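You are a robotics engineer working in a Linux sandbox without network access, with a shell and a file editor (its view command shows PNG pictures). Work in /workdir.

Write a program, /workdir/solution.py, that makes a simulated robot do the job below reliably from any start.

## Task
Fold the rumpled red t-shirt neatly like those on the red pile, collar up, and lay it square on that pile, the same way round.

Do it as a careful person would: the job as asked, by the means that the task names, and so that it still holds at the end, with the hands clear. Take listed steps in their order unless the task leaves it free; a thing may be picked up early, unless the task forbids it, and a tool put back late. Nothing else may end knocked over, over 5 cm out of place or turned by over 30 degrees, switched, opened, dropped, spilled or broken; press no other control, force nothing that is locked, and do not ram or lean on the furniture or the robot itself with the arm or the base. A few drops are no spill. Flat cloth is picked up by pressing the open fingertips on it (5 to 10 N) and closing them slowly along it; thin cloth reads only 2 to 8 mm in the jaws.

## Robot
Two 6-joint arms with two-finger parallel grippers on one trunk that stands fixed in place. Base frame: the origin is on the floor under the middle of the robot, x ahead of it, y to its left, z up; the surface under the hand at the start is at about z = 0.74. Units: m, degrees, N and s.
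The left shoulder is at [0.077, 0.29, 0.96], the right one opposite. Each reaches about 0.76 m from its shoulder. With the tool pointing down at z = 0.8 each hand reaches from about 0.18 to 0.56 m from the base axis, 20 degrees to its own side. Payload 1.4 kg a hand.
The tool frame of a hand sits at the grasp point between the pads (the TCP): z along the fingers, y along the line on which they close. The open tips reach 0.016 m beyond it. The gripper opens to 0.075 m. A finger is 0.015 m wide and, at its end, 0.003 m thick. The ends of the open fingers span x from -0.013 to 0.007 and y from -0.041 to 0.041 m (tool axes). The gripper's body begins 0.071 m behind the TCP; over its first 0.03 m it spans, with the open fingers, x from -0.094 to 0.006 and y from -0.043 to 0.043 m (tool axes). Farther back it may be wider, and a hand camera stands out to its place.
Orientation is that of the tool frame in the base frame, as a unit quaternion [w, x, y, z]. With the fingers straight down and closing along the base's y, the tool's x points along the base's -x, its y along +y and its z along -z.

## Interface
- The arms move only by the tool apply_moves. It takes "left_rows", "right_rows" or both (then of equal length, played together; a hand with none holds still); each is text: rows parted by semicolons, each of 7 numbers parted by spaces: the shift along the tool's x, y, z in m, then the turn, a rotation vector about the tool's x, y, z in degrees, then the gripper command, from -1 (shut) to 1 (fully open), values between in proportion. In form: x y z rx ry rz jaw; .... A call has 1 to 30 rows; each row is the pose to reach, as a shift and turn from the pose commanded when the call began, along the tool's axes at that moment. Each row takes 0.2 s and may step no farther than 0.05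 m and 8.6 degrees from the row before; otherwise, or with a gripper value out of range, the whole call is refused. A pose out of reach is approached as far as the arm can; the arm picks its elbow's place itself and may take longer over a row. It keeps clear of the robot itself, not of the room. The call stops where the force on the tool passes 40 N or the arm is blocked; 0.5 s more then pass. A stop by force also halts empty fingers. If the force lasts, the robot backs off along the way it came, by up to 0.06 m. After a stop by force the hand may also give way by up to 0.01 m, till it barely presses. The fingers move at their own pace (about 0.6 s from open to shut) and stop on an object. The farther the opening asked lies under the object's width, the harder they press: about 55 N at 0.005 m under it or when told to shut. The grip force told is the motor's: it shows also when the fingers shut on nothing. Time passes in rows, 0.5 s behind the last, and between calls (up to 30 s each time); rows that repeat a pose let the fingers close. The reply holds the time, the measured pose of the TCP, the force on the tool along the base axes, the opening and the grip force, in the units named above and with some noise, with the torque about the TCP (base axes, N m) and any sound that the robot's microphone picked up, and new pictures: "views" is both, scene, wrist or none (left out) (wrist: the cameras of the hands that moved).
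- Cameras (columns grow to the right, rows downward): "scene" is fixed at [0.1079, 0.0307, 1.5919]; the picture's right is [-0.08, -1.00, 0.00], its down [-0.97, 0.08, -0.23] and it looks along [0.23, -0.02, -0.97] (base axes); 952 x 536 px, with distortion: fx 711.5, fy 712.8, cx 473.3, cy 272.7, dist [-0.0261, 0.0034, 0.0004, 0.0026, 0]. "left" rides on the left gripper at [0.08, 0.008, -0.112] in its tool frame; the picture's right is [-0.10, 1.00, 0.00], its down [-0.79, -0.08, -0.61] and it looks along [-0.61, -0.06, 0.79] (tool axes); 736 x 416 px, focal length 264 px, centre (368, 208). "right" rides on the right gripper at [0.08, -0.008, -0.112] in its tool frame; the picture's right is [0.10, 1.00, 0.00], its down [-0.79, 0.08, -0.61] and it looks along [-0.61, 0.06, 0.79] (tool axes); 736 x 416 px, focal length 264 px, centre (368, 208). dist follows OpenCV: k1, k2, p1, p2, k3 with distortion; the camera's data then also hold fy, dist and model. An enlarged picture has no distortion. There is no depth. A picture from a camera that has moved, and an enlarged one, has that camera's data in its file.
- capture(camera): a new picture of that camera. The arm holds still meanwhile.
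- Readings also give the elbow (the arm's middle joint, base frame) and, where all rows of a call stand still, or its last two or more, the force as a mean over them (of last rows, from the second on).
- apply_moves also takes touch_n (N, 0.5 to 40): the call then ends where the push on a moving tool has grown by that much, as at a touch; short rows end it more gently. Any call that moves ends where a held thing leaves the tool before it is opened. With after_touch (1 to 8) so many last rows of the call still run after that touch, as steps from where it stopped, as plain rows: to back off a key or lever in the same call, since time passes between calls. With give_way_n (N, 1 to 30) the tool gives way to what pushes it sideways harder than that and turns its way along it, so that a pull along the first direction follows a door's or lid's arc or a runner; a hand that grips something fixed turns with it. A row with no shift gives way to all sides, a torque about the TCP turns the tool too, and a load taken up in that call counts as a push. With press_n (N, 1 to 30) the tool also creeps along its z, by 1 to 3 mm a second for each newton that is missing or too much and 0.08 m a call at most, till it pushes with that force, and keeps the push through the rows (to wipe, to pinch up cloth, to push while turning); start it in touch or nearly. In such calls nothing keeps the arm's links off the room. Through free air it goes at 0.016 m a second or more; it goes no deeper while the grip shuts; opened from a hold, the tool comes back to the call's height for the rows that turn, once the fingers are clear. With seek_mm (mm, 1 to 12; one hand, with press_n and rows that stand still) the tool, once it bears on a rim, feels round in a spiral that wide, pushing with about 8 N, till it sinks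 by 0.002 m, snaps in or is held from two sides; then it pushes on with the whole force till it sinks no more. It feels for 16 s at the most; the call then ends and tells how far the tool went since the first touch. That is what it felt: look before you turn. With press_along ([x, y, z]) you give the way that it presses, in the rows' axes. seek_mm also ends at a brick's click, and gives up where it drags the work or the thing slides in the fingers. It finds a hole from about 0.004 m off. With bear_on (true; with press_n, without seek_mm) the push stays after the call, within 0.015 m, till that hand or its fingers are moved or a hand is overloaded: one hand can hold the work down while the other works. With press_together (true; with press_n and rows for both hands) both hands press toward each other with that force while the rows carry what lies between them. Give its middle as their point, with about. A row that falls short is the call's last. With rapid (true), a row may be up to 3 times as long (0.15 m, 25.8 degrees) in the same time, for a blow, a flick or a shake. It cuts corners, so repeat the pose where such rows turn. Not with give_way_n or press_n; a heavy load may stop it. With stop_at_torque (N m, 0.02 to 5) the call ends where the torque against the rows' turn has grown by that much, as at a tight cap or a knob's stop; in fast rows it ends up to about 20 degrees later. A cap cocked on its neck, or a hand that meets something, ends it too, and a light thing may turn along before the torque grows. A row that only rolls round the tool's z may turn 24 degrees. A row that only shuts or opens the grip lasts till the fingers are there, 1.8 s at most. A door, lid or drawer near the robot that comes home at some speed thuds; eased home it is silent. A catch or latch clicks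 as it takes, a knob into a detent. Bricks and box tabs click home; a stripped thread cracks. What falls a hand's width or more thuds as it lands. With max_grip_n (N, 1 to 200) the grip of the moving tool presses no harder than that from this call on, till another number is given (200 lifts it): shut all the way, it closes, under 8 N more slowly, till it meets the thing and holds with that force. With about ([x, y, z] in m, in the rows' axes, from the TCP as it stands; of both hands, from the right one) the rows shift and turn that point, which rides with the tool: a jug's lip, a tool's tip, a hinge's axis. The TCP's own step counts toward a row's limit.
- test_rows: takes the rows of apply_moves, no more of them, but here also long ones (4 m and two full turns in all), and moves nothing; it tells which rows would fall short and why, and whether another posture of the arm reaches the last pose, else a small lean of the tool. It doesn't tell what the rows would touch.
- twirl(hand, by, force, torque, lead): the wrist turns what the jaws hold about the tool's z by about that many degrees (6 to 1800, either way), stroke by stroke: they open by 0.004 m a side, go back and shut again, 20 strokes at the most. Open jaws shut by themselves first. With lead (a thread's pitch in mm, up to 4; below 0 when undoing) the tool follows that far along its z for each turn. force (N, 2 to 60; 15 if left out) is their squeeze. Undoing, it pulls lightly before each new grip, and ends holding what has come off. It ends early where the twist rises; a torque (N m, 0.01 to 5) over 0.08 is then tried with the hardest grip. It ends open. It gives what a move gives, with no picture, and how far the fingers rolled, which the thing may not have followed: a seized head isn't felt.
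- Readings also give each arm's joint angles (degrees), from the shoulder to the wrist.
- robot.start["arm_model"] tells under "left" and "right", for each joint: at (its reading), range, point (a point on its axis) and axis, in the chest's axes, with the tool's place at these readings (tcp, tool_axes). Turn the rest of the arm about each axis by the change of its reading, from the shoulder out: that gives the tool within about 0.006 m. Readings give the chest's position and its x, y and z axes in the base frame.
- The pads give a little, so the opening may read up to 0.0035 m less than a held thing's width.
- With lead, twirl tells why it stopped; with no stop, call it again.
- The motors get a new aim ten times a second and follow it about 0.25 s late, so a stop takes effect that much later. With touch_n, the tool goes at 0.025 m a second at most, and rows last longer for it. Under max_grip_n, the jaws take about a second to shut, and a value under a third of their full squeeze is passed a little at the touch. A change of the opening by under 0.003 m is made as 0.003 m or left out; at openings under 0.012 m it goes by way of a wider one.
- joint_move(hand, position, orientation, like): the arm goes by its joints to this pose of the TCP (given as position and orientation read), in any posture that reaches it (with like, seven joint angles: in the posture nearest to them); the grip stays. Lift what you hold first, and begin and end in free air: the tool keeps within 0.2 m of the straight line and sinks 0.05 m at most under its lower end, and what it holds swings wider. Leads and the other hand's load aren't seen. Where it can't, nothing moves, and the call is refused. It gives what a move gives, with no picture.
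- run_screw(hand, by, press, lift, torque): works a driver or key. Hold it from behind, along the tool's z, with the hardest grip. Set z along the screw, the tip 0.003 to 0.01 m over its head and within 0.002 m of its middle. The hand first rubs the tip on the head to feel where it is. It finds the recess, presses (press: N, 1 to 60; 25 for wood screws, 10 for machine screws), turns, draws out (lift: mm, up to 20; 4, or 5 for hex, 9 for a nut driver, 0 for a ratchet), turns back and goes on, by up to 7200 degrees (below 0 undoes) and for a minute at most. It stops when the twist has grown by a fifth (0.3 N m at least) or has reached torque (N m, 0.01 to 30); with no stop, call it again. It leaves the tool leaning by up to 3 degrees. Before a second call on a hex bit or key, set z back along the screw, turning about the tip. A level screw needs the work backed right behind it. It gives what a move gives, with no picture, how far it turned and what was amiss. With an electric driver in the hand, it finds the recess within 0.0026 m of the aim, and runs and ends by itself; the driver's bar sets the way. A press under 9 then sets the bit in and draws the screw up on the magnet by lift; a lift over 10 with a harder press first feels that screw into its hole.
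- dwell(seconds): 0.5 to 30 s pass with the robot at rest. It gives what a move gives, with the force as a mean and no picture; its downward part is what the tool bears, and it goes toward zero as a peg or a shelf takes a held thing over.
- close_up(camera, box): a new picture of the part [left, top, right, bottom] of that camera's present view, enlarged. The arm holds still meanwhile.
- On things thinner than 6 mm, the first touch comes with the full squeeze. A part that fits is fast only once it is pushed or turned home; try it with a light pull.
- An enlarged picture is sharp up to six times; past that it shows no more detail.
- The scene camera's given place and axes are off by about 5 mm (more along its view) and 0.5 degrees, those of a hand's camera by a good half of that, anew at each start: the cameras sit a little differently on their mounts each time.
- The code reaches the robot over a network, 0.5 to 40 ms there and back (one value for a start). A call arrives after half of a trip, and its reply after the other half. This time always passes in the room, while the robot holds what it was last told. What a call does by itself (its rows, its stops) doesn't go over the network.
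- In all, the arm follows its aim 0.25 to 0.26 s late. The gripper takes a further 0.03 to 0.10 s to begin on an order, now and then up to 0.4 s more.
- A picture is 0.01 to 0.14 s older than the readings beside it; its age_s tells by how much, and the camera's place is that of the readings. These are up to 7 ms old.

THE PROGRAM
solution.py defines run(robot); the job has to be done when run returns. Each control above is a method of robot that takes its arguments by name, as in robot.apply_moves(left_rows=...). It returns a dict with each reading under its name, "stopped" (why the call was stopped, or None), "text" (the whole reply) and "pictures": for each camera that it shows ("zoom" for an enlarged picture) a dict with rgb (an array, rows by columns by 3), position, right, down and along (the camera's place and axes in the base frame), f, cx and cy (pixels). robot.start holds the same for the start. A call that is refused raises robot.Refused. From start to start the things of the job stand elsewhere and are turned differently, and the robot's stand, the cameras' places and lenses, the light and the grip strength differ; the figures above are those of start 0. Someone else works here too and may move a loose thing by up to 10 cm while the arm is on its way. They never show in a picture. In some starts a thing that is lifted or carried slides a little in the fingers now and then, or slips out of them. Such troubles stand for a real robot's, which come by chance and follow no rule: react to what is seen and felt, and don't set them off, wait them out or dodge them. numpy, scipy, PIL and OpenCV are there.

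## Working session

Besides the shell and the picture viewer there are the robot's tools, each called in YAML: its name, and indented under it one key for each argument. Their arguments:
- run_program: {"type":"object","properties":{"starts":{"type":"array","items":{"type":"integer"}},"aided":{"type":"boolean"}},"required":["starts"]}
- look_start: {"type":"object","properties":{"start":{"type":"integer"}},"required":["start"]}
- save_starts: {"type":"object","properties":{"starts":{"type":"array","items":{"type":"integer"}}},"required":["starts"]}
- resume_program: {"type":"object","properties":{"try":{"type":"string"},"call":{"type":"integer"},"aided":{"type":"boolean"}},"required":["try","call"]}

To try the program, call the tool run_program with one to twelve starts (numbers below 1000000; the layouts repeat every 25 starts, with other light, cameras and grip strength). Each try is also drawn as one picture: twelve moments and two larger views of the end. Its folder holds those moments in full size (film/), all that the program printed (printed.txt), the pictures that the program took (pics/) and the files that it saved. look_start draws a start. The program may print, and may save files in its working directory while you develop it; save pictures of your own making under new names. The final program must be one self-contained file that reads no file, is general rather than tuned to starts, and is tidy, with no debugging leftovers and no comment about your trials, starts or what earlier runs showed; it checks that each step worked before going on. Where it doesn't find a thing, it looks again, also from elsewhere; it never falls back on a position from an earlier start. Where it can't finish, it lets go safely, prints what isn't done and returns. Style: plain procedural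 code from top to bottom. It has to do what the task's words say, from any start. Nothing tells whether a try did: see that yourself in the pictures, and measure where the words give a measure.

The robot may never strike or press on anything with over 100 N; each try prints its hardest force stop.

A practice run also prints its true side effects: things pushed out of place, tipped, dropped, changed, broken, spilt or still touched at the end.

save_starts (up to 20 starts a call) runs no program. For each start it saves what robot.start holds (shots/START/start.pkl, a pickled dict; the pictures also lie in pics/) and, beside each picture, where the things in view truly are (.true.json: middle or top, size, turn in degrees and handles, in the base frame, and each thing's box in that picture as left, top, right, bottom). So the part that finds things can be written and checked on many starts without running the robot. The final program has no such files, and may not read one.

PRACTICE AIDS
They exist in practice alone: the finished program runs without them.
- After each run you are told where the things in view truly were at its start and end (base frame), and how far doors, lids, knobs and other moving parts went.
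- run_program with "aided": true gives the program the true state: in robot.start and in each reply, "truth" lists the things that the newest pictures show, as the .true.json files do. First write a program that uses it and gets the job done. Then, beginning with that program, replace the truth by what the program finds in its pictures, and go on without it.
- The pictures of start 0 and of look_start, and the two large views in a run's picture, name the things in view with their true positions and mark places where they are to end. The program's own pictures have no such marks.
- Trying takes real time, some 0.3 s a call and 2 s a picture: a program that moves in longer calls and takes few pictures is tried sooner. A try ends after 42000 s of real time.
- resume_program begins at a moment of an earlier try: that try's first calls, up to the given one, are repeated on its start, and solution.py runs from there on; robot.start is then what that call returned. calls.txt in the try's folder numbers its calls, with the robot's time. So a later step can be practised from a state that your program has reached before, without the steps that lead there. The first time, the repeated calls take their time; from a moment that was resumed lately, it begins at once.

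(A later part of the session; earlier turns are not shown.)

```bash
cd /workdir; wc -l src/*; cat src/a_head.py src/b_arm.py src/c_move.py
```

```text
  110 src/a_head.py
  125 src/b_arm.py
  156 src/c_move.py
  162 src/d_see.py
  183 src/e_find.py
  211 src/f_plan.py
  349 src/g_steps.py
 1296 total
"""Folds the rumpled t-shirt like those on the pile and lays it on that pile.

The shirt is opened and smoothed by hanging it from both hands and drawing it onto the table: by its
cuffs, then by its hem. Hung from one fold line and laid down to and fro, it becomes a strip with
both sides turned under. Lifted across its middle, the strip doubles, and so it is laid on the pile.
Every step is chosen from a fresh look at the shirt, so a step that fails is made good.
"""
import cv2
import numpy as np
from scipy.spatial import cKDTree
from scipy.spatial.transform import Rotation

# The robot. A pose is: fingertip x, y, z, yaw, lean toward x, lean toward y, opening.
HANDS = ("left", "right")
SIDE = {"left": 1, "right": -1}
BASE = {"left": np.array([0.06, 0.3, 0.96]), "right": np.array([0.06, -0.3, 0.96])}
JOINT_LOW = np.array([-148, -88, 20, -88, 2, -118])
JOINT_HIGH = np.array([173, 118, 175, 88, 178, 118])
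RADII = np.array([0.015, 0.035, 0.06, 0.025, 0.04, 0.04, 0.05, 0.045, 0.055, 0.065, 0.05])
TIP = 0.017
EMPTY_JAWS = 0.0012
TWO_LAYERS = 0.0028
FOUR_LAYERS = 0.0057
PARKS = {"left": (0.2, 0.56), "right": (0.14, -0.58)}
TURNS = np.arange(-3, 4) * 0.75
LEANS = np.array([(x, y) for x in range(-80, 81, 10) for y in range(-80, 81, 10) if np.hypot(x, y) < 87], float)

# The table and the shirts. Places on a shirt are reckoned from the hull of its printed boat.
TABLE = 0.74
TABLE_SIZE = np.array([0.55, 0.9])
PILE_TO_TABLE_MIDDLE = (0.06, 0.3)
PILE_HEIGHT = 0.042
FOLDED_SIZE = np.array([0.222, 0.182])
HALF_BODY = 0.157
STRIP_WIDTH = 0.158
TOLERANCE = 0.025
HULL_TO_MIDDLE = 0.08
PRINT_AREA = 0.0036

# Ways to lay down cloth that hangs from both hands, reckoned from where the hands end: (toward the
# cloth, to the left). A path's places are: toward the cloth, height, and how much higher one hand is.
BY_CORNERS = {"span": 0.37, "path": [(0.325, 0.4, 0.04), (0.28, 0.32, 0.04), (0.1, 0.125, 0.02), (0, 0.03, -0.02)],
              "covers": [(-0.03, 0.2), (-0.01, -0.18), (0.1, -0.18), (0.22, 0.19), (0.22, -0.1), (0.35, 0)]}
BY_CUFFS = {"span": 0.42, "path": [(0.33, 0.36, 0), (0.31, 0.29, 0), (0.08, 0.09, 0), (0, 0.02, 0)],
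            "covers": [(q, k * t) for q, t in ((-0.06, 0.05), (-0.04, 0.21), (0.05, 0.22), (0.17, 0.16), (0.3, 0.15)) for k in (1, -1)]}
BY_HEM = {"span": 0.29, "path": [(0.435, 0.44, 0), (0.415, 0.395, 0), (0.21, 0.21, 0), (0.06, 0.06, 0), (0, 0.014, 0)],
          "covers": [(q, k * t) for q, t in ((0, 0.14), (0.12, 0.16), (0.25, 0.2), (0.35, 0.18), (0.4, 0.06)) for k in (1, -1)]}
BY_COLLAR = dict(BY_HEM, span=0.12, covers=[(q, t) for q in (0, 0.13, 0.26, 0.4) for t in (-0.12, 0.12)])
BY_FOLD = {"span": 0.11, "path": [(0.21, 0.3, 0), (0.205, 0.19, 0), (0.03, 0.05, 0), (0, 0.02, 0)],
           "covers": [(q, t) for q in (-0.04, 0.09, 0.22) for t in (-0.13, 0.13)]}
TO_AND_FRO = {"span": 0.38, "folds": True, "covers": [(q, t) for q in (-0.02, 0.18) for t in (-0.22, -0.1, 0, 0.1, 0.22)]}
ONTO_PILE = [(0.115, 0.275), (0.112, 0.228), (0.03, 0.168), (-0.052, 0.088), (-0.086, 0.054)]

# Charts are views from straight above, in which each cell holds what is seen there.
CELL = 0.002
GRID = np.stack(np.meshgrid(np.arange(0.1, 0.95, CELL), np.arange(-0.8, 0.8, CELL), indexing="ij"), -1)
UNSEEN, OTHER, BLUE, PALE, RED = range(5)

state = {}
import os, re, time, pickle  # dbg
np.set_printoptions(precision=3, suppress=True, linewidth=200)  # dbg
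T0 = time.time()  # dbg
def dbg(*a): print(f"[{time.time()-T0:.0f}|{state['reply'].get('time_s')}]", *a, file=open("log.txt", "a"))  # dbg
def which(): return int(re.search(r"start(\d+)", os.getcwd()).group(1))  # dbg
def V(name): return {**dict(inset=0.03, width=0.158, more=0, redo=0), **VARIANTS.get(which() // 100 % 10, {})}[name]  # dbg
VARIANTS = {7: dict(redo=1), 8: dict(width=0.15), 9: dict(inset=0.04)}  # dbg
def keep(name, **k): state["kept"] = state.get("kept", 0) + 1; pickle.dump(dict(k, state={a: b for a, b in state.items() if a != "robot"}), open(f"k{state['kept']:02d}_{name}.pkl", "wb"))  # dbg


# ---------------------------------------------------------------- plane geometry

def unit(v):
    v = np.asarray(v, float)
    return v / (length(v)[..., None] + 1e-12)


def length(v):
    return np.sqrt(np.einsum("...i,...i", v, v))


def way(angle):
    return np.stack([np.cos(np.radians(angle)), np.sin(np.radians(angle))], -1)


def heading(v):
    return np.degrees(np.arctan2(v[..., 1], v[..., 0]))


def wrap(angle, period=360):
    return (angle + period / 2) % period - period / 2


def into(frame, points):
    """Points as (ahead, to the left) in a frame, which is (x, y, heading)."""
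    return (points - frame[:2]) @ way([frame[2], frame[2] + 90]).T


def out_of(frame, points):
    return frame[:2] + np.asarray(points) @ way([frame[2], frame[2] + 90])


def inside(frame, size, points):
    """How far the points lie inside the rectangle of that size around the frame."""
    margins = size / 2 - np.abs(into(frame, points))
    return np.minimum(margins[..., 0], margins[..., 1])


def bearing(hand, point):
    return heading(point[..., :2] - BASE[hand][:2])


# ---------------------------------------------------------------- the arms' postures

def tool_axes(poses):
    angles = np.radians(np.atleast_2d(poses)[:, 3:6])
    zero = np.zeros(len(angles))
    lean = Rotation.from_rotvec(np.c_[angles[:, 2], -angles[:, 1], zero])
    yaw = Rotation.from_rotvec(np.c_[zero, zero, angles[:, 0]])
    return lean.as_matrix() @ yaw.as_matrix() * [-1, 1, -1]


def measured(hand):
    reply = state["reply"]
    axes = Rotation.from_quat(np.roll(reply[hand + "_orientation"], -1)).as_matrix()
    lean = unit(axes[:2, 2]) * np.degrees(np.arccos(np.clip(-axes[2, 2], -1, 1)))
    pose = np.r_[reply[hand + "_position"] + TIP * axes[:, 2], 0, lean, reply[hand + "_width"]]
    yaw = -heading((tool_axes(pose)[0].T @ axes)[:, 0])
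    pose[3] = bearing(hand, pose) + wrap(yaw - bearing(hand, pose))
    return pose


def arm_shape(hand, poses):
    """The room left in the joints, as a length, and the centres of balls that cover hand and arm."""
    poses = np.atleast_2d(poses)
    axes, tip, up = tool_axes(poses), poses[:, :3], np.array([0, 0, 1.0])
    wrist = tip - axes @ [0.044, 0, 0.1665 + TIP]
    out = unit((wrist - BASE[hand]) * [1, 1, 0])
    across = np.cross(up, out)
    pitch = np.arctan2((axes[:, :, 2] * out).sum(1), axes[:, 2, 2]) % (2 * np.pi)
    link = out * np.sin(pitch)[:, None] + up * np.cos(pitch)[:, None]
    motor = np.cross(link, across)
    shoulder, knuckle = BASE[hand] + 0.02 * out, wrist - 0.0738 * link
    span = length(knuckle - shoulder)
    bend = np.arccos(np.clip((span**2 - 0.264**2 - 0.2522**2) / (2 * 0.264 * 0.2522), -1, 1))
    swing = np.arctan2(((knuckle - shoulder) * out).sum(1), knuckle[:, 2] - shoulder[:, 2])
    swing -= np.arctan2(0.2522 * np.sin(bend), 0.264 + 0.2522 * np.cos(bend))
    elbow = shoulder + 0.264 * (out * np.sin(swing)[:, None] + up * np.cos(swing)[:, None])
    roll = np.arctan2(-(axes[:, :, 1] * motor).sum(1), -(axes[:, :, 0] * motor).sum(1))
    joints = np.degrees(np.c_[-SIDE[hand] * np.arctan2(out[:, 1], out[:, 0]), swing, bend + 0.24,
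                              pitch - swing - bend - 0.24, np.arccos((axes[:, :, 2] * across).sum(1)), roll])
    slack = np.minimum(np.minimum(joints - JOINT_LOW, JOINT_HIGH - joints).min(1) / 500, 0.512 - span)
    balls = [tip + axes @ p for p in ([0, 0, -0.015], [-0.02, 0, -0.06], [-0.044, 0, -0.105], [0.08, 0, -0.133])]
    balls += [wrist, wrist + 0.062 * motor] + [knuckle + k * (elbow - knuckle) for k in (0, 0.33, 0.66, 1)]
    return slack, np.stack(balls + [(elbow + shoulder) / 2], 1)


def from_wall(points):
    """How far points lie before the wall behind the table. Till the table is found, the arms stay near."""
    if "table" not in state:
        return 0.62 - points[..., 0]
    return TABLE_SIZE[0] / 2 - (points[..., :2] - state["table"][:2]) @ way(state["table"][2])


def clearance(hand, poses):
    """How far each pose is from a joint's end, the wall, the table, the pile and the robot's own body."""
    slack, balls = arm_shape(hand, poses)
    wall = from_wall(balls) - RADII - 0.015
    trunk = length(np.maximum(np.abs(balls) - [0.163, 0.42, 0.85], 0)) - RADII
    table = balls[:, 2:, 2] - TABLE - RADII[2:] * 0.8
    if "pile" in state:
        beside = np.maximum(-inside(state["pile"], FOLDED_SIZE, balls[:, 2:, :2] - state["offset"]), 0)
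        table = np.minimum(table, np.hypot(beside, balls[:, 2:, 2] - TABLE - PILE_HEIGHT) - RADII[2:])
    post = balls[:, :6] - BASE[hand]
    post[..., 2] = np.maximum(post[..., 2] - 0.2, 0)
    post = length(post) - RADII[:6] - 0.055
    return np.minimum(slack, np.concatenate([wall, trunk, table, post], 1).min(1))


def arms_apart(left, right):
    """The gaps between two arms, given as their balls."""
    return (length(left[..., :, None, :] - right[..., None, :, :]) - RADII - RADII[:, None]).min((-2, -1))


def leaned(hand, poses, room=0.004):
    """The poses, each with the least further lean that makes it reachable."""
    further = np.arange(-60, 96, 5.0)
    tries = np.repeat(poses[:, None], len(further), 1)
    tries[..., 4:6] += further[:, None] * way(bearing(hand, poses))[:, None]
    found = clearance(hand, tries.reshape(-1, 7)).reshape(len(poses), -1)
    return tries[np.arange(len(poses)), np.argmax(np.minimum(found, room) - np.abs(further) * 2e-5, 1)]


def postures(hand, wish, level, before, give):
    """Poses at the wished fingertip place, with their costs. Level ones set both fingertips down at once.

    However a hand leans, its jaws are to close across the wished yaw, give or take so many degrees.
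    """
    usual = bearing(hand, wish) if before is None else before[hand][3]
    wish = np.r_[wish[:3], usual + wrap(wish[3] - usual), wish[4:]]
    yaws = wish[3] + give * TURNS
    leans = np.arange(-35, 41, 5.0)[:, None] * way(yaws)[:, None] if level else np.tile(LEANS, (len(yaws), 1, 1))
    poses = np.tile(wish, (*leans.shape[:2], 1))
    poses[..., 3], poses[..., 4:6] = yaws[:, None], leans
    poses = poses.reshape(-1, 7)
    cost = length((poses - wish)[:, 3:6] / [give, 35, 35]) ** 2
    askew = poses[:, 3] - heading(poses[:, 4:6])
    roll = wrap(heading(way(askew) * np.c_[np.cos(np.radians(length(poses[:, 4:6]))), np.ones(len(poses))]) - askew)
    poses[:, 3] += roll
    cost += (roll / 40) ** 2 + np.maximum(0.015 - clearance(hand, poses), 0) * 1500
    cost += np.maximum(np.abs(poses[:, 3] - bearing(hand, wish)) - 120, 0)
    if before is not None:
        cost += length((poses - before[hand])[:, 4:6] / 70) ** 2
    best = np.argsort(cost)[:70]
    return poses[best], cost[best]


def stance(wishes, level=False, before=None, give=20):
    """Reachable poses for one hand or both, as like the wished ones as may be, and how awkward they are."""
    found = {hand: postures(hand, wish, level, before, give) for hand, wish in wishes.items()}
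    if len(found) == 1:
        return {hand: poses[0] for hand, (poses, _) in found.items()}, min(cost[0] for _, cost in found.values())
    (left, left_cost), (right, right_cost) = found["left"], found["right"]
    gap = arms_apart(arm_shape("left", left)[1][:, None], arm_shape("right", right)[1])
    cost = left_cost[:, None] + right_cost + np.maximum(0.015 - gap, 0) * 1500
    i, j = np.unravel_index(np.argmin(cost), cost.shape)
    return {"left": left[i], "right": right[j]}, cost[i, j]


def stances(all_wishes, give=20):
    """The legs of a move through these wishes, with postures that follow smoothly on one another."""
    legs = [present()]
    for wishes in all_wishes:
        legs.append(dict(stance(wishes, before=legs[-1], give=give)[0], step=0.04))
    return legs[1:]


# ---------------------------------------------------------------- moving

def play(paths, rapid=False):
    """Sends the hands along their paths, a pose a row. Tells whether they got to the end."""
    for hand, path in paths.items():  # dbg
        if clearance(hand, path).min() < 0: dbg("!! tight", hand, path[clearance(hand, path).argmin()], clearance(hand, path).min().round(3))  # dbg
    if least_gap(paths) < 0.003: dbg("!! arms", least_gap(paths).round(3))  # dbg
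    for first in range(0, len(next(iter(paths.values()))), 30):
        rows = {}
        for hand, path in paths.items():
            part = np.vstack([state[hand], path[first:first + 30]])
            axes = tool_axes(part)
            tcp = part[:, :3] - TIP * axes[:, :, 2]
            turn = np.degrees(Rotation.from_matrix(axes[0].T @ axes).as_rotvec())
            numbers = np.c_[(tcp - tcp[0]) @ axes[0], turn, np.clip(part[:, 6] / 0.0375 - 1, -1, 1)]
            rows[hand + "_rows"] = ";".join(" ".join(f"{v:.5f}" for v in row) for row in numbers[1:])
        try:
            reply = state["reply"] = state["robot"].apply_moves(rapid=rapid, **rows)
        except state["robot"].Refused as refusal:
            print("A move was refused:", refusal)
            return False
        cut_short = reply["stopped"] or "out of reach" in reply["text"] or "now the measured one" in reply["text"]
        for hand, path in paths.items():
            end = path[first:first + 30][-1]
            state[hand] = np.r_[measured(hand)[:6], state[hand][6]] if cut_short else end
        dbg("   ", *[f"|{h[0]} {measured(h)[:3]} {measured(h)[3:6].round()} e={((measured(h) - state[h])[:3] * 1000).round()} F={reply[h + '_contact_force']} w={reply[h + '_width']}" for h in paths], [l for l in reply["text"].split("\n") if l and not l.startswith(("time_s", "left_", "right_", "chest", "left joints", "right joints"))] or "")  # dbg
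        if cut_short:
            return False
    return True


def route(legs):
    """Cuts legs into rows. A leg maps hands to their next poses, and may give the "step" of a row."""
    paths = {hand: [state[hand]] for hand in HANDS if any(hand in leg for leg in legs)}
    limits = []
    for leg in legs:
        step = leg.get("step", 0.044)
        turn = 7.5 * max(step / 0.044, 1)
        ways = {hand: leg.get(hand, path[-1]) - path[-1] for hand, path in paths.items()}
        count = int(max(max(length(w[:3]) / step, length(w[3:6]) / turn) for w in ways.values()) + 0.99) or 1
        limits += [1.1 * turn] * count
        for hand, path in paths.items():
            path.extend(leaned(hand, path[-1] + np.outer(np.arange(1, count + 1) / count, ways[hand])))
    turns = [Rotation.from_matrix(tool_axes(path)) for path in paths.values()]
    parts = (np.degrees(np.max([(t[:-1].inv() * t[1:]).magnitude() for t in turns], 0)) // limits + 1).astype(int)
    times = np.concatenate([k + np.arange(1, n + 1) / n for k, n in enumerate(parts)])
    return {hand: np.stack([np.interp(times, np.arange(len(path)), column) for column in np.transpose(path)], 1)
            for hand, path in paths.items()}


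def least_gap(paths):
    return arms_apart(*[arm_shape(hand, paths.get(hand, state[hand]))[1] for hand in HANDS]).min()


def move(*legs):
    return play(route(legs))


def pose_at(point, height, yaw, opening=0.0, lean=(0, 0)):
    """A pose over a place on the charts, which lie a little off from where the hands reckon they are."""
    if inside(state["pile"], FOLDED_SIZE, point) > -0.03 and height > 0:
        height = max(height, PILE_HEIGHT + 0.012)
    point = point - max(0.035 - from_wall(point), 0) * way(state["table"][2])
    return np.r_[point + state["offset"], TABLE + height, yaw, lean, opening]


def raised(poses, by, opening=None):
    return {hand: np.r_[p[:2], p[2] + by, p[3:6], p[6] if opening is None else opening] for hand, p in poses.items()}


def present(hands=HANDS):
    return {hand: state[hand] for hand in hands}


def travel(goals, first=()):
    """Swings empty hands round their shoulders to the goals, clear above all that lies on the table."""
    legs = [{} for _ in range(4)]
    for hand, goal in goals.items():
        ends = np.array([first[-1].get(hand, state[hand]) if first else state[hand], goal])
        radii, angles = length(ends[:, :2] - BASE[hand][:2]), bearing(hand, ends)
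        far = length(ends[1, :2] - ends[0, :2]) > 0.06
        for leg, share, least in zip(legs, (0, 0.33, 0.67, 1), (0.1, 0.15, 0.15, 0.1)):
            blend = np.array([1 - share, share])
            leg[hand] = blend @ ends
            leg[hand][:3] = *(BASE[hand][:2] + blend @ radii * way(blend @ angles)), max(leg[hand][2], TABLE + least * far)
    found = []
    for order in ([HANDS], [["left"], ["right"]], [["right"], ["left"]])[:2 * len(goals) - 1]:
        swing = [dict({h: leg[h] for h in hands if h in leg}, step=0.075) for hands in order for leg in legs]
        found.append(route([*first, *swing, goals]))
        if least_gap(found[-1]) > 0.003:
            break
    return play(max(found, key=lambda paths: round(least_gap(paths), 3)), rapid=True)


def park(first=()):
    """Takes both arms out of the scene camera's view of the table."""
    goals = {}
    for hand in HANDS:
        place = np.array(PARKS[hand])
        if length(state[hand][:2] - place) > 0.02:
            roll = np.clip(state[hand][3] - bearing(hand, place), -70, 70)
            goals[hand] = np.r_[place, TABLE + 0.22, bearing(hand, place) + roll, 0, 0, 0.035]
    if goals and not travel(goals, first):
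        for hand in goals:
            travel({hand: goals[hand]})
    for hand in goals:
        if length((measured(hand) - state[hand])[:6] / [1, 1, 1, 300, 300, 300]) > 0.02:
            dbg("!! resync", hand, measured(hand) - state[hand])  # dbg
            state[hand] = np.r_[measured(hand)[:6], state[hand][6]]


def let_go():
    """Opens the fingers a little where they are, draws them out of the cloth and parks the arms."""
    shut = present([hand for hand in HANDS if state[hand][6] == 0])
    legs = [raised(shut, by, 0.028) for by in (0.003, 0.006, 0.055) if shut]
    for hand in shut:
        legs[-1][hand][:2] -= 0.04 * tool_axes(shut[hand])[0, :2, 2]
    park(legs)


def holds(hand):
    return state[hand][6] == 0 and EMPTY_JAWS < state["reply"][hand + "_width"] < 0.02


def pinch(goals, force):
    """Presses the open fingertips on the cloth at the goals and shuts them along it. Gives the heights of the touches."""
    lags = {hand: (measured(hand) - state[hand])[2] for hand in goals}
    lags = {hand: lag - np.clip(lag, -0.002, 0.002) for hand, lag in lags.items()}
    if not move(raised(goals, 0.024), dict(raised(goals, 0.002), step=0.0075)):
        return {}
    for _ in range(6):
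        pushes = {h: state["reply"][h + "_contact_force"][2] + 1500 * ((measured(h) - state[h])[2] - lags[h]) for h in goals}
        deeper = {h: state[h] - np.eye(7)[2] * np.clip((force - pushes[h]) / 2500, 0.002, 0.005) for h in goals if pushes[h] < force}
        if not deeper or not move(deeper):
            break
    heights = {hand: measured(hand)[2] - TABLE for hand in goals}
    shut = raised(present(goals), -0.001, 0)
    for pose in shut.values():
        pose[:2] -= 0.002 * way(pose[3])
    move(shut, shut, raised(shut, 0.002))
    if any(state["reply"][hand + "_width"] > 0.009 for hand in goals):
        move(present(goals))
    return heights


def tauten(most):
    """Draws the hands apart till the cloth between them holds them back, and gives their distance."""
    while True:
        across = (state["left"] - state["right"])[:3]
        span = length((measured("left") - measured("right"))[:3])
        if length(across) - span > 0.009 or length(across) > most:
            return span
        if not move({hand: state[hand] + np.r_[SIDE[hand] * 0.01 * unit(across), 0, 0, 0, 0] for hand in HANDS}):
            return span
```

```bash
cd /workdir; cat src/d_see.py src/e_find.py
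```

```text
# ---------------------------------------------------------------- pictures

def disc(radius):
    return cv2.getStructuringElement(cv2.MORPH_ELLIPSE, (2 * radius + 1, 2 * radius + 1))


def grown(mask, radius):
    return cv2.dilate(mask.astype(np.uint8), disc(radius)) > 0


def shrunk(mask, radius):
    return cv2.erode(mask.astype(np.uint8), disc(radius), borderValue=0) > 0


def patches(mask, least_area):
    """The connected parts of a chart's mask with their holes filled, the largest first."""
    borders = cv2.findContours(mask.astype(np.uint8), cv2.RETR_EXTERNAL, cv2.CHAIN_APPROX_SIMPLE)[0]
    borders = sorted((b for b in borders if cv2.contourArea(b) * CELL**2 > least_area), key=cv2.contourArea)
    return [cv2.fillPoly(np.zeros(mask.shape, np.uint8), [b], 1) > 0 for b in borders[::-1]]


def area(mask):
    return np.count_nonzero(mask) * CELL**2


def value_at(chart, points):
    cells = np.clip(np.rint((points - GRID[0, 0]) / CELL).astype(int), 0, np.array(chart.shape) - 1)
    return chart[cells[..., 0], cells[..., 1]]


def camera_axes(picture):
    return np.array([picture["right"], picture["down"], picture["along"]])


def project(picture, points):
    """The column, row and depth at which points appear in a picture."""
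    x, y, depth = np.moveaxis(((points - picture["position"]) @ camera_axes(picture).T).astype(np.float32), -1, 0)
    x, y = (np.clip(v / np.maximum(depth, 1e-4), -2, 2) for v in (x, y))
    k1, k2, p1, p2, k3 = picture.get("dist", np.zeros(5))
    r = x * x + y * y
    gain = 1 + r * (k1 + r * (k2 + r * k3))
    x, y = x * gain + 2 * p1 * x * y + p2 * (r + 2 * x * x), y * gain + p1 * (r + 2 * y * y) + 2 * p2 * x * y
    return picture["f"] * x + picture["cx"], picture.get("fy", picture["f"]) * y + picture["cy"], depth


def from_above(picture, image, height):
    """An image of the picture's size, charted as if all in it lay at that height over the table."""
    columns, rows, _ = project(picture, np.dstack([GRID, np.full(GRID.shape[:2], TABLE + height)]))
    return cv2.remap(image, columns.astype(np.float32), rows.astype(np.float32), cv2.INTER_NEAREST)


def behind_gripper(column, row, opening):
    """By how many pixels a place in a hand's picture lies within the outline of its own gripper."""
    halves = np.array([-150, 14, 52, 90, 160]) + opening * np.array([-900, 950, 1350, 1700, 700])
    return np.minimum(np.interp(row, [0, 160, 225, 285, 310], halves) - np.abs(column - 368), row - 160)


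def sort_colours(picture, camera):
    """What each pixel shows. The shirt's front is red; its back and its sleeves are pale."""
    red, green, blue = np.moveaxis(np.log(cv2.GaussianBlur(picture["rgb"].astype(np.float32), (0, 0), 1) + 4), -1, 0)
    redness = red - green - 0.55 * (green - blue)
    kinds = np.full(red.shape, OTHER, np.uint8)
    cloth = redness > 0.2 + np.maximum(green - blue - 0.4, 0) + 0.5 * np.maximum(3.4 - red, 0)
    if cloth.any():
        kinds[cloth] = PALE
        kinds[cloth & (cv2.blur(redness, (3, 3)) > 0.72 * np.percentile(redness[cloth], 70))] = RED
    kinds[blue - green > 0.03] = BLUE
    for hand in HANDS:
        if hand == camera:
            kinds[behind_gripper(*np.indices(kinds.shape)[::-1], state["reply"][hand + "_width"]) > 0] = UNSEEN
            continue
        for column, row, depth, radius in zip(*project(picture, arm_shape(hand, measured(hand))[1][0]), RADII):
            if depth > 0.08:
                cv2.circle(kinds, (int(column), int(row)), int(picture["f"] * (radius + 0.012) / depth), UNSEEN, -1)
    return kinds


def take_picture(camera):
    picture = dict(state["robot"].capture(camera=camera)["pictures"][camera])
    picture["kinds"] = sort_colours(picture, camera)
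    if camera == "scene": state["scene"] = {k: v for k, v in picture.items() if k not in ("rgb", "kinds")}  # dbg
    return picture


def chart_of(picture, height=0.006):
    return from_above(picture, picture["kinds"], height)


def overlook(hand, frame, size):
    """A pose from which the hand's camera sees a rectangle on the table, from as nearly above it as it can."""
    place, view, focal = state["mounts"][hand]
    leans = LEANS[length(LEANS) < 65]
    yaws = bearing(hand, frame) + np.arange(-105, 106, 15)
    poses = np.array([(0, 0, 0, yaw, *lean, 0) for yaw in yaws for lean in leans])
    axes = tool_axes(poses)
    marks = out_of(frame, [size * (i, j) for i in np.linspace(-0.5, 0.5, 5) for j in np.linspace(-0.5, 0.5, 5)])
    found = []
    for back, height in ((0, 0.42), (0.07, 0.42), (0.14, 0.4), (0.21, 0.38)):
        eye = np.r_[out_of(frame, [-back, 0]), TABLE + height]
        x, y, depth = np.moveaxis((np.c_[marks, np.full(len(marks), TABLE + 0.04)] - eye) @ axes @ view.T, -1, 0)
        column, row = 368 + focal * x / np.maximum(depth, 0.01), 208 + focal * y / np.maximum(depth, 0.01)
        free = np.min([-behind_gripper(column, row, 0), row, 416 - row, 350 - np.abs(column - 368)], (0, 2))
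        poses[:, :3] = eye - axes @ place
        cost = np.maximum(22 - free, 0) / 5 + np.maximum(0.015 - clearance(hand, poses), 0) * 2000 + back * 15
        cost += length(poses[:, 4:6]) / 60 + np.abs(poses[:, 3] - state[hand][3]) / 200
        found.append((cost.min(), poses[cost.argmin()].copy()))
    return min(found, key=lambda f: f[0])[1]


def edges(mask, seen):
    """The (row, column) places along a mask's edge where both sides are seen, and the way outward at each."""
    soft = cv2.GaussianBlur(mask.astype(np.float32), (0, 0), 1.2)
    at = np.nonzero((soft > 0.5) & ~shrunk(soft > 0.5, 1) & shrunk(seen, 5))
    outward = -unit(np.stack([slope[at] for slope in np.gradient(soft)], -1))
    return np.stack(at, -1) + outward / 2, outward


def corrected(picture, tip, error):
    """A hand's picture with its camera turned about the fingertips and shifted."""
    turn = Rotation.from_rotvec(error[3:]).as_matrix()
    axes = {name: turn @ picture[name] for name in ("right", "down", "along")}
    return dict(picture, position=tip + turn @ (picture["position"] - tip) + error[:3], **axes)


def landing(picture, pixels):
    """Where the rays through (row, column) places meet cloth that lies on the table."""
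    slopes = (pixels[:, ::-1] - [picture["cx"], picture["cy"]]) / picture["f"]
    rays = np.c_[slopes, np.ones(len(slopes))] @ camera_axes(picture)
    return picture["position"][:2] + rays[:, :2] * (picture["position"][2] - TABLE - 0.006) / np.maximum(-rays[:, 2:], 0.01)


def register(hand, picture, chart):
    """Fits the cloth's edges in a hand's picture to the chart: the hand's error, and the share of edges that fit."""
    cells, normals = edges(chart >= PALE, chart != UNSEEN)
    marks = GRID[0, 0] + cells * CELL
    pixels, outward = edges(picture["kinds"] >= PALE, picture["kinds"] != UNSEEN)
    tip, eye = measured(hand)[:3], picture["position"]
    spots = landing(picture, pixels)
    steep = length(spots - eye[:2]) < 2.5 * (eye[2] - TABLE)
    chosen = np.flatnonzero(steep & (inside(state["pile"], FOLDED_SIZE, spots) < -0.06))[::2]
    expected, spread = np.r_[-state["offset"], 0, 0, 0, 0], np.array([state["doubt"]] * 2 + [0.004] + [0.05] * 3)
    if len(chosen) < 30 or len(marks) < 30:
        return expected, 0
    pixels, outward, error = pixels[chosen], outward[chosen], expected
    tree = cKDTree(np.c_[marks, 0.02 * normals])
    for gate in np.geomspace(0.03, 0.004, 14):
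        spots = landing(corrected(picture, tip, error), pixels)
        steps = landing(corrected(picture, tip, error), pixels + outward) - spots
        nearest = tree.query(np.c_[spots, 0.02 * unit(steps)])[1]
        normal, miss = normals[nearest], spots - marks[nearest]
        charted = value_at(chart, spots) != UNSEEN
        slant = np.abs((normal * (spots - eye[:2])).sum(1)) / (eye[2] - TABLE)
        weight = charted * np.sqrt(np.minimum(length(steps), 0.002) / 0.01) / (0.0015 + 0.004 * slant + 0.01 * length(spots - tip[:2]))
        weight /= 1 + (length(miss) / gate) ** 2
        moved = [landing(corrected(picture, tip, error + 1e-4 * e), pixels) - spots for e in np.eye(6)]
        slopes = (np.array(moved) * normal).sum(-1).T / 1e-4
        system = np.vstack([slopes * weight[:, None], np.diag(1 / spread)])
        wanted = np.r_[-(miss * normal).sum(1) * weight, (expected - error) / spread]
        error = error + np.linalg.lstsq(system, wanted, rcond=None)[0]
    return error, np.count_nonzero(charted & (length(miss) < 0.005 + 0.006 * slant)) / max(np.count_nonzero(charted), 30)


# ---------------------------------------------------------------- the pile and the table

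def find_print(chart, garment):
    """The frame of the boat on a garment, at its hull and headed for the collar, and how much of it shows."""
    hulls = patches(garment & (chart == BLUE), 0.0003)
    if not hulls:
        return None, 0
    hull = GRID[hulls[0]]
    white = GRID[garment & (chart == OTHER)] - hull.mean(0)
    white = white[length(white) < 0.09]
    if len(white) < 150:
        return None, 0
    up = np.linalg.eigh(np.cov(hull.T))[1][:, 0]
    up *= np.sign(up @ white.mean(0))
    return np.r_[hull.mean(0), heading(up)], (len(hull) + len(white)) * CELL**2 / PRINT_AREA


def find_pile(picture):
    """The frame of the pile's top shirt as a picture shows it, or None."""
    chart = chart_of(picture, PILE_HEIGHT)
    near = length(GRID - state["pile"][:2]) < 0.22 if "pile" in state else True
    for patch in patches((chart >= PALE) & near, 0.012):
        boat, shown = find_print(chart, patch)
        if shown > 0.75 and area(patch) < 0.055:
            return np.r_[out_of(boat, [HULL_TO_MIDDLE, 0]), boat[2]]
    return None


def follow_pile(scene):
    """Notes where the pile is now, if the scene picture shows it."""
    pile = find_pile(scene)
    if pile is not None and length((pile - state["pile"]) / [1, 1, 200]) < 0.14:
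        state["pile"] = pile


def feel_for_pile():
    """Looks at the pile's print from just above it, and gives its middle as the hands reckon places."""
    pile = state["pile"]
    middle = pile[:2] + state["offset"]
    for _ in range(3):
        wish = np.r_[middle - 0.035 * way(pile[2]), TABLE + PILE_HEIGHT + 0.045, pile[2], 0, 0, 0]
        travel(stance({"right": wish})[0])
        chart = chart_of(take_picture("right"), PILE_HEIGHT)
        hulls = patches((chart == BLUE) & (length(GRID - middle + HULL_TO_MIDDLE * way(pile[2])) < 0.1), 0.0002)
        if not hulls:
            break
        guess, middle = middle, GRID[hulls[0]].mean(0) + HULL_TO_MIDDLE * way(pile[2])
        dbg("pile felt", guess, middle, area(hulls[0]), (chart[grown(hulls[0], 2)] == UNSEEN).any())  # dbg
        if not (chart[grown(hulls[0], 2)] == UNSEEN).any():
            break
    return middle


def search_pile(scene):
    """Looks with the hands' cameras at places beside the shirt that the scene camera misses."""
    chart = chart_of(scene)
    cloth = patches(chart >= PALE, 0.012)
    centre = GRID[cloth[0] if cloth else chart != UNSEEN].mean(0)
    places = [centre + reach * way(angle) for angle, reach in ((-90, 0.3), (0, 0), (-45, 0.3), (90, 0.3), (45, 0.3))]
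    for place in sorted(places, key=lambda p: (chart[length(GRID - p) < 0.16] != UNSEEN).all()):
        hand = "left" if place[1] > 0.1 else "right"
        travel({hand: overlook(hand, np.r_[place, bearing(hand, place)], np.array([0.26, 0.3]))})
        pile = find_pile(take_picture(hand))
        dbg("search", place, pile)  # dbg
        if pile is not None:
            return pile
        park()
    return None


def find_table(scene, guess):
    """Fits the table's outline, which is brighter than what surrounds it, near a guess."""
    bright = np.log(cv2.GaussianBlur(scene["rgb"].astype(np.float32), (0, 0), 1.5)[..., :2].mean(-1) + 20)
    chart = chart_of(scene, 0)
    usable = shrunk((chart != UNSEEN) & (chart != RED), 6) & ((GRID[..., 0] > 0.235) | (np.abs(GRID[..., 1]) > 0.52))
    slopes = np.stack(np.gradient(from_above(scene, bright, 0)), -1)
    usable &= length(slopes) > 0.008
    places, slopes = GRID[usable], slopes[usable] / np.maximum(length(slopes[usable]), 0.03)[:, None]
    shifts = np.arange(-0.14, 0.14, 0.004)
    found = []
    for angle in guess[2] + np.arange(-9, 9.1, 0.5):
        frame = np.r_[guess[:2], angle]
        at, rise = into(frame, places), slopes @ way([angle, angle + 90]).T
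        score, shift = 0, np.zeros(2)
        for axis in (0, 1):
            votes = -60 * np.abs(shifts[1:] - 0.002)
            for side in (1, -1):
                weights = np.maximum(-side * rise[:, axis] - np.abs(rise[:, 1 - axis]), 0)
                weights *= np.abs(at[:, 1 - axis]) < TABLE_SIZE[1 - axis] / 2
                counts = np.histogram(at[:, axis] - side * TABLE_SIZE[axis] / 2, shifts, weights=weights)[0]
                votes = votes + np.convolve(counts, [0.25, 0.5, 0.25], "same")
            score, shift[axis] = score + votes.max(), shifts[votes.argmax()] + 0.002
        found.append((score, np.r_[out_of(frame, shift), angle]))
    return max(found, key=lambda f: f[0])[1]


def survey():
    """Finds the pile and the table that it lies on."""
    park()
    scene = take_picture("scene")
    pile = seen_from_above = find_pile(scene)
    if pile is None:
        pile = search_pile(scene)
    if pile is None:
        return False
    state["pile"] = pile
    state["table"] = find_table(scene, np.r_[out_of(pile, PILE_TO_TABLE_MIDDLE), pile[2]])
    if seen_from_above is None:
        pile[2] = state["table"][2]
        pile[:2] = feel_for_pile()
        state["table"] = find_table(scene, np.r_[out_of(pile, PILE_TO_TABLE_MIDDLE), pile[2]])
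    in_view = from_above(scene, np.ones(scene["kinds"].shape, np.uint8), 0)
    state["in view"] = CELL * (cv2.distanceTransform(in_view, cv2.DIST_L2, 3) - cv2.distanceTransform(1 - in_view, cv2.DIST_L2, 3))
    dbg("pile", pile, "table", state["table"], into(state["table"], pile[:2]))  # dbg
    return True


# ---------------------------------------------------------------- the shirt

def chart_beside_pile(picture):
    """A chart of the table in which the pile, and what it hides, counts as unseen."""
    chart, eye = chart_of(picture), picture["position"]
    for height in (0, PILE_HEIGHT):
        on_sight_line = GRID + (eye[:2] - GRID) * height / (eye[2] - TABLE)
        chart[inside(state["pile"], FOLDED_SIZE, on_sight_line) > -0.012] = UNSEEN
    return chart


def look():
    """Charts the shirt with the arms out of the way. A hand's camera adds what the scene camera misses."""
    park()
    scene = take_picture("scene")
    if not state["covered"]:
        follow_pile(scene)
    chart = chart_beside_pile(scene)
    on_table = inside(state["table"], TABLE_SIZE, GRID)
    for looks in range(3):
        found = patches(grown(shrunk((chart >= BLUE) & (on_table > -0.02), 1), 1) & grown(chart >= PALE, 8), 0.012)
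        hidden = (chart == UNSEEN) & (on_table > 0.01) & (inside(state["pile"], FOLDED_SIZE, GRID) < -0.05)
        missing = GRID[hidden & grown(found[0], 2)] if found else GRID[shrunk(hidden, 25) & (GRID[..., 0] > 0.2)]
        if len(missing) < 50 or looks == 2:
            break
        place = missing[length(missing - missing[0]) < 0.35].mean(0)
        hand = "left" if place[1] > 0 else "right"
        travel({hand: overlook(hand, np.r_[place, bearing(hand, place)], np.array([0.22, 0.22]))})
        picture = take_picture(hand)
        error, fit = register(hand, picture, chart)
        dbg("filled in", hand, place, error[:3], np.degrees(error[3:]).round(1), round(fit, 2))  # dbg
        chart = np.where(chart == UNSEEN, chart_beside_pile(corrected(picture, measured(hand)[:3], error)), chart)
    keep("look", chart=chart, mask=found[0] if found else None)  # dbg
    return describe(chart, found[0]) if found else None


def section(places, axis, at):
    """Where places begin and end along the line on which the coordinate of that axis has this value."""
    on_line = places[np.abs(places[:, axis] - at) < 0.003, 1 - axis]
    return np.array([on_line.min() - 0.001, on_line.max() + 0.001]) if len(on_line) else np.zeros(2)


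def describe(chart, mask):
    """The shirt's outline and pale parts. Where its front shows, also its frame: the hull, the way to the neck."""
    pale = [GRID[patch] for patch in patches(grown(shrunk(mask & (chart == PALE), 2), 2), 0.0002)]
    shirt = {"chart": chart, "mask": mask, "points": GRID[mask], "pale": pale, "frame": None, "neck": None}
    boat, shown = find_print(chart, mask)
    if shown < 0.45:
        return shirt
    necks = [part for part in pale if length(into(boat, part.mean(0)) - [0.16, 0]) < 0.05 and len(part) < 1000]
    if necks:
        shirt["neck"] = necks[0].mean(0)
        shirt["pale"] = [part for part in pale if part is not necks[0]]
    return dict(shirt, frame=boat)


def straightened(shirt, stations):
    """A frame along the middle of the shirt's outline at these distances ahead of the hull, and the shirt in it."""
    frame = shirt["frame"]
    for _ in range(2):
        places = into(frame, shirt["points"])
        slope, aside = np.polyfit(stations, [section(places, 0, at).mean() for at in stations], 1)
        frame = np.r_[out_of(frame, [0, aside]), frame[2] + np.degrees(np.arctan(slope))]
    return frame, into(frame, shirt["points"])
```

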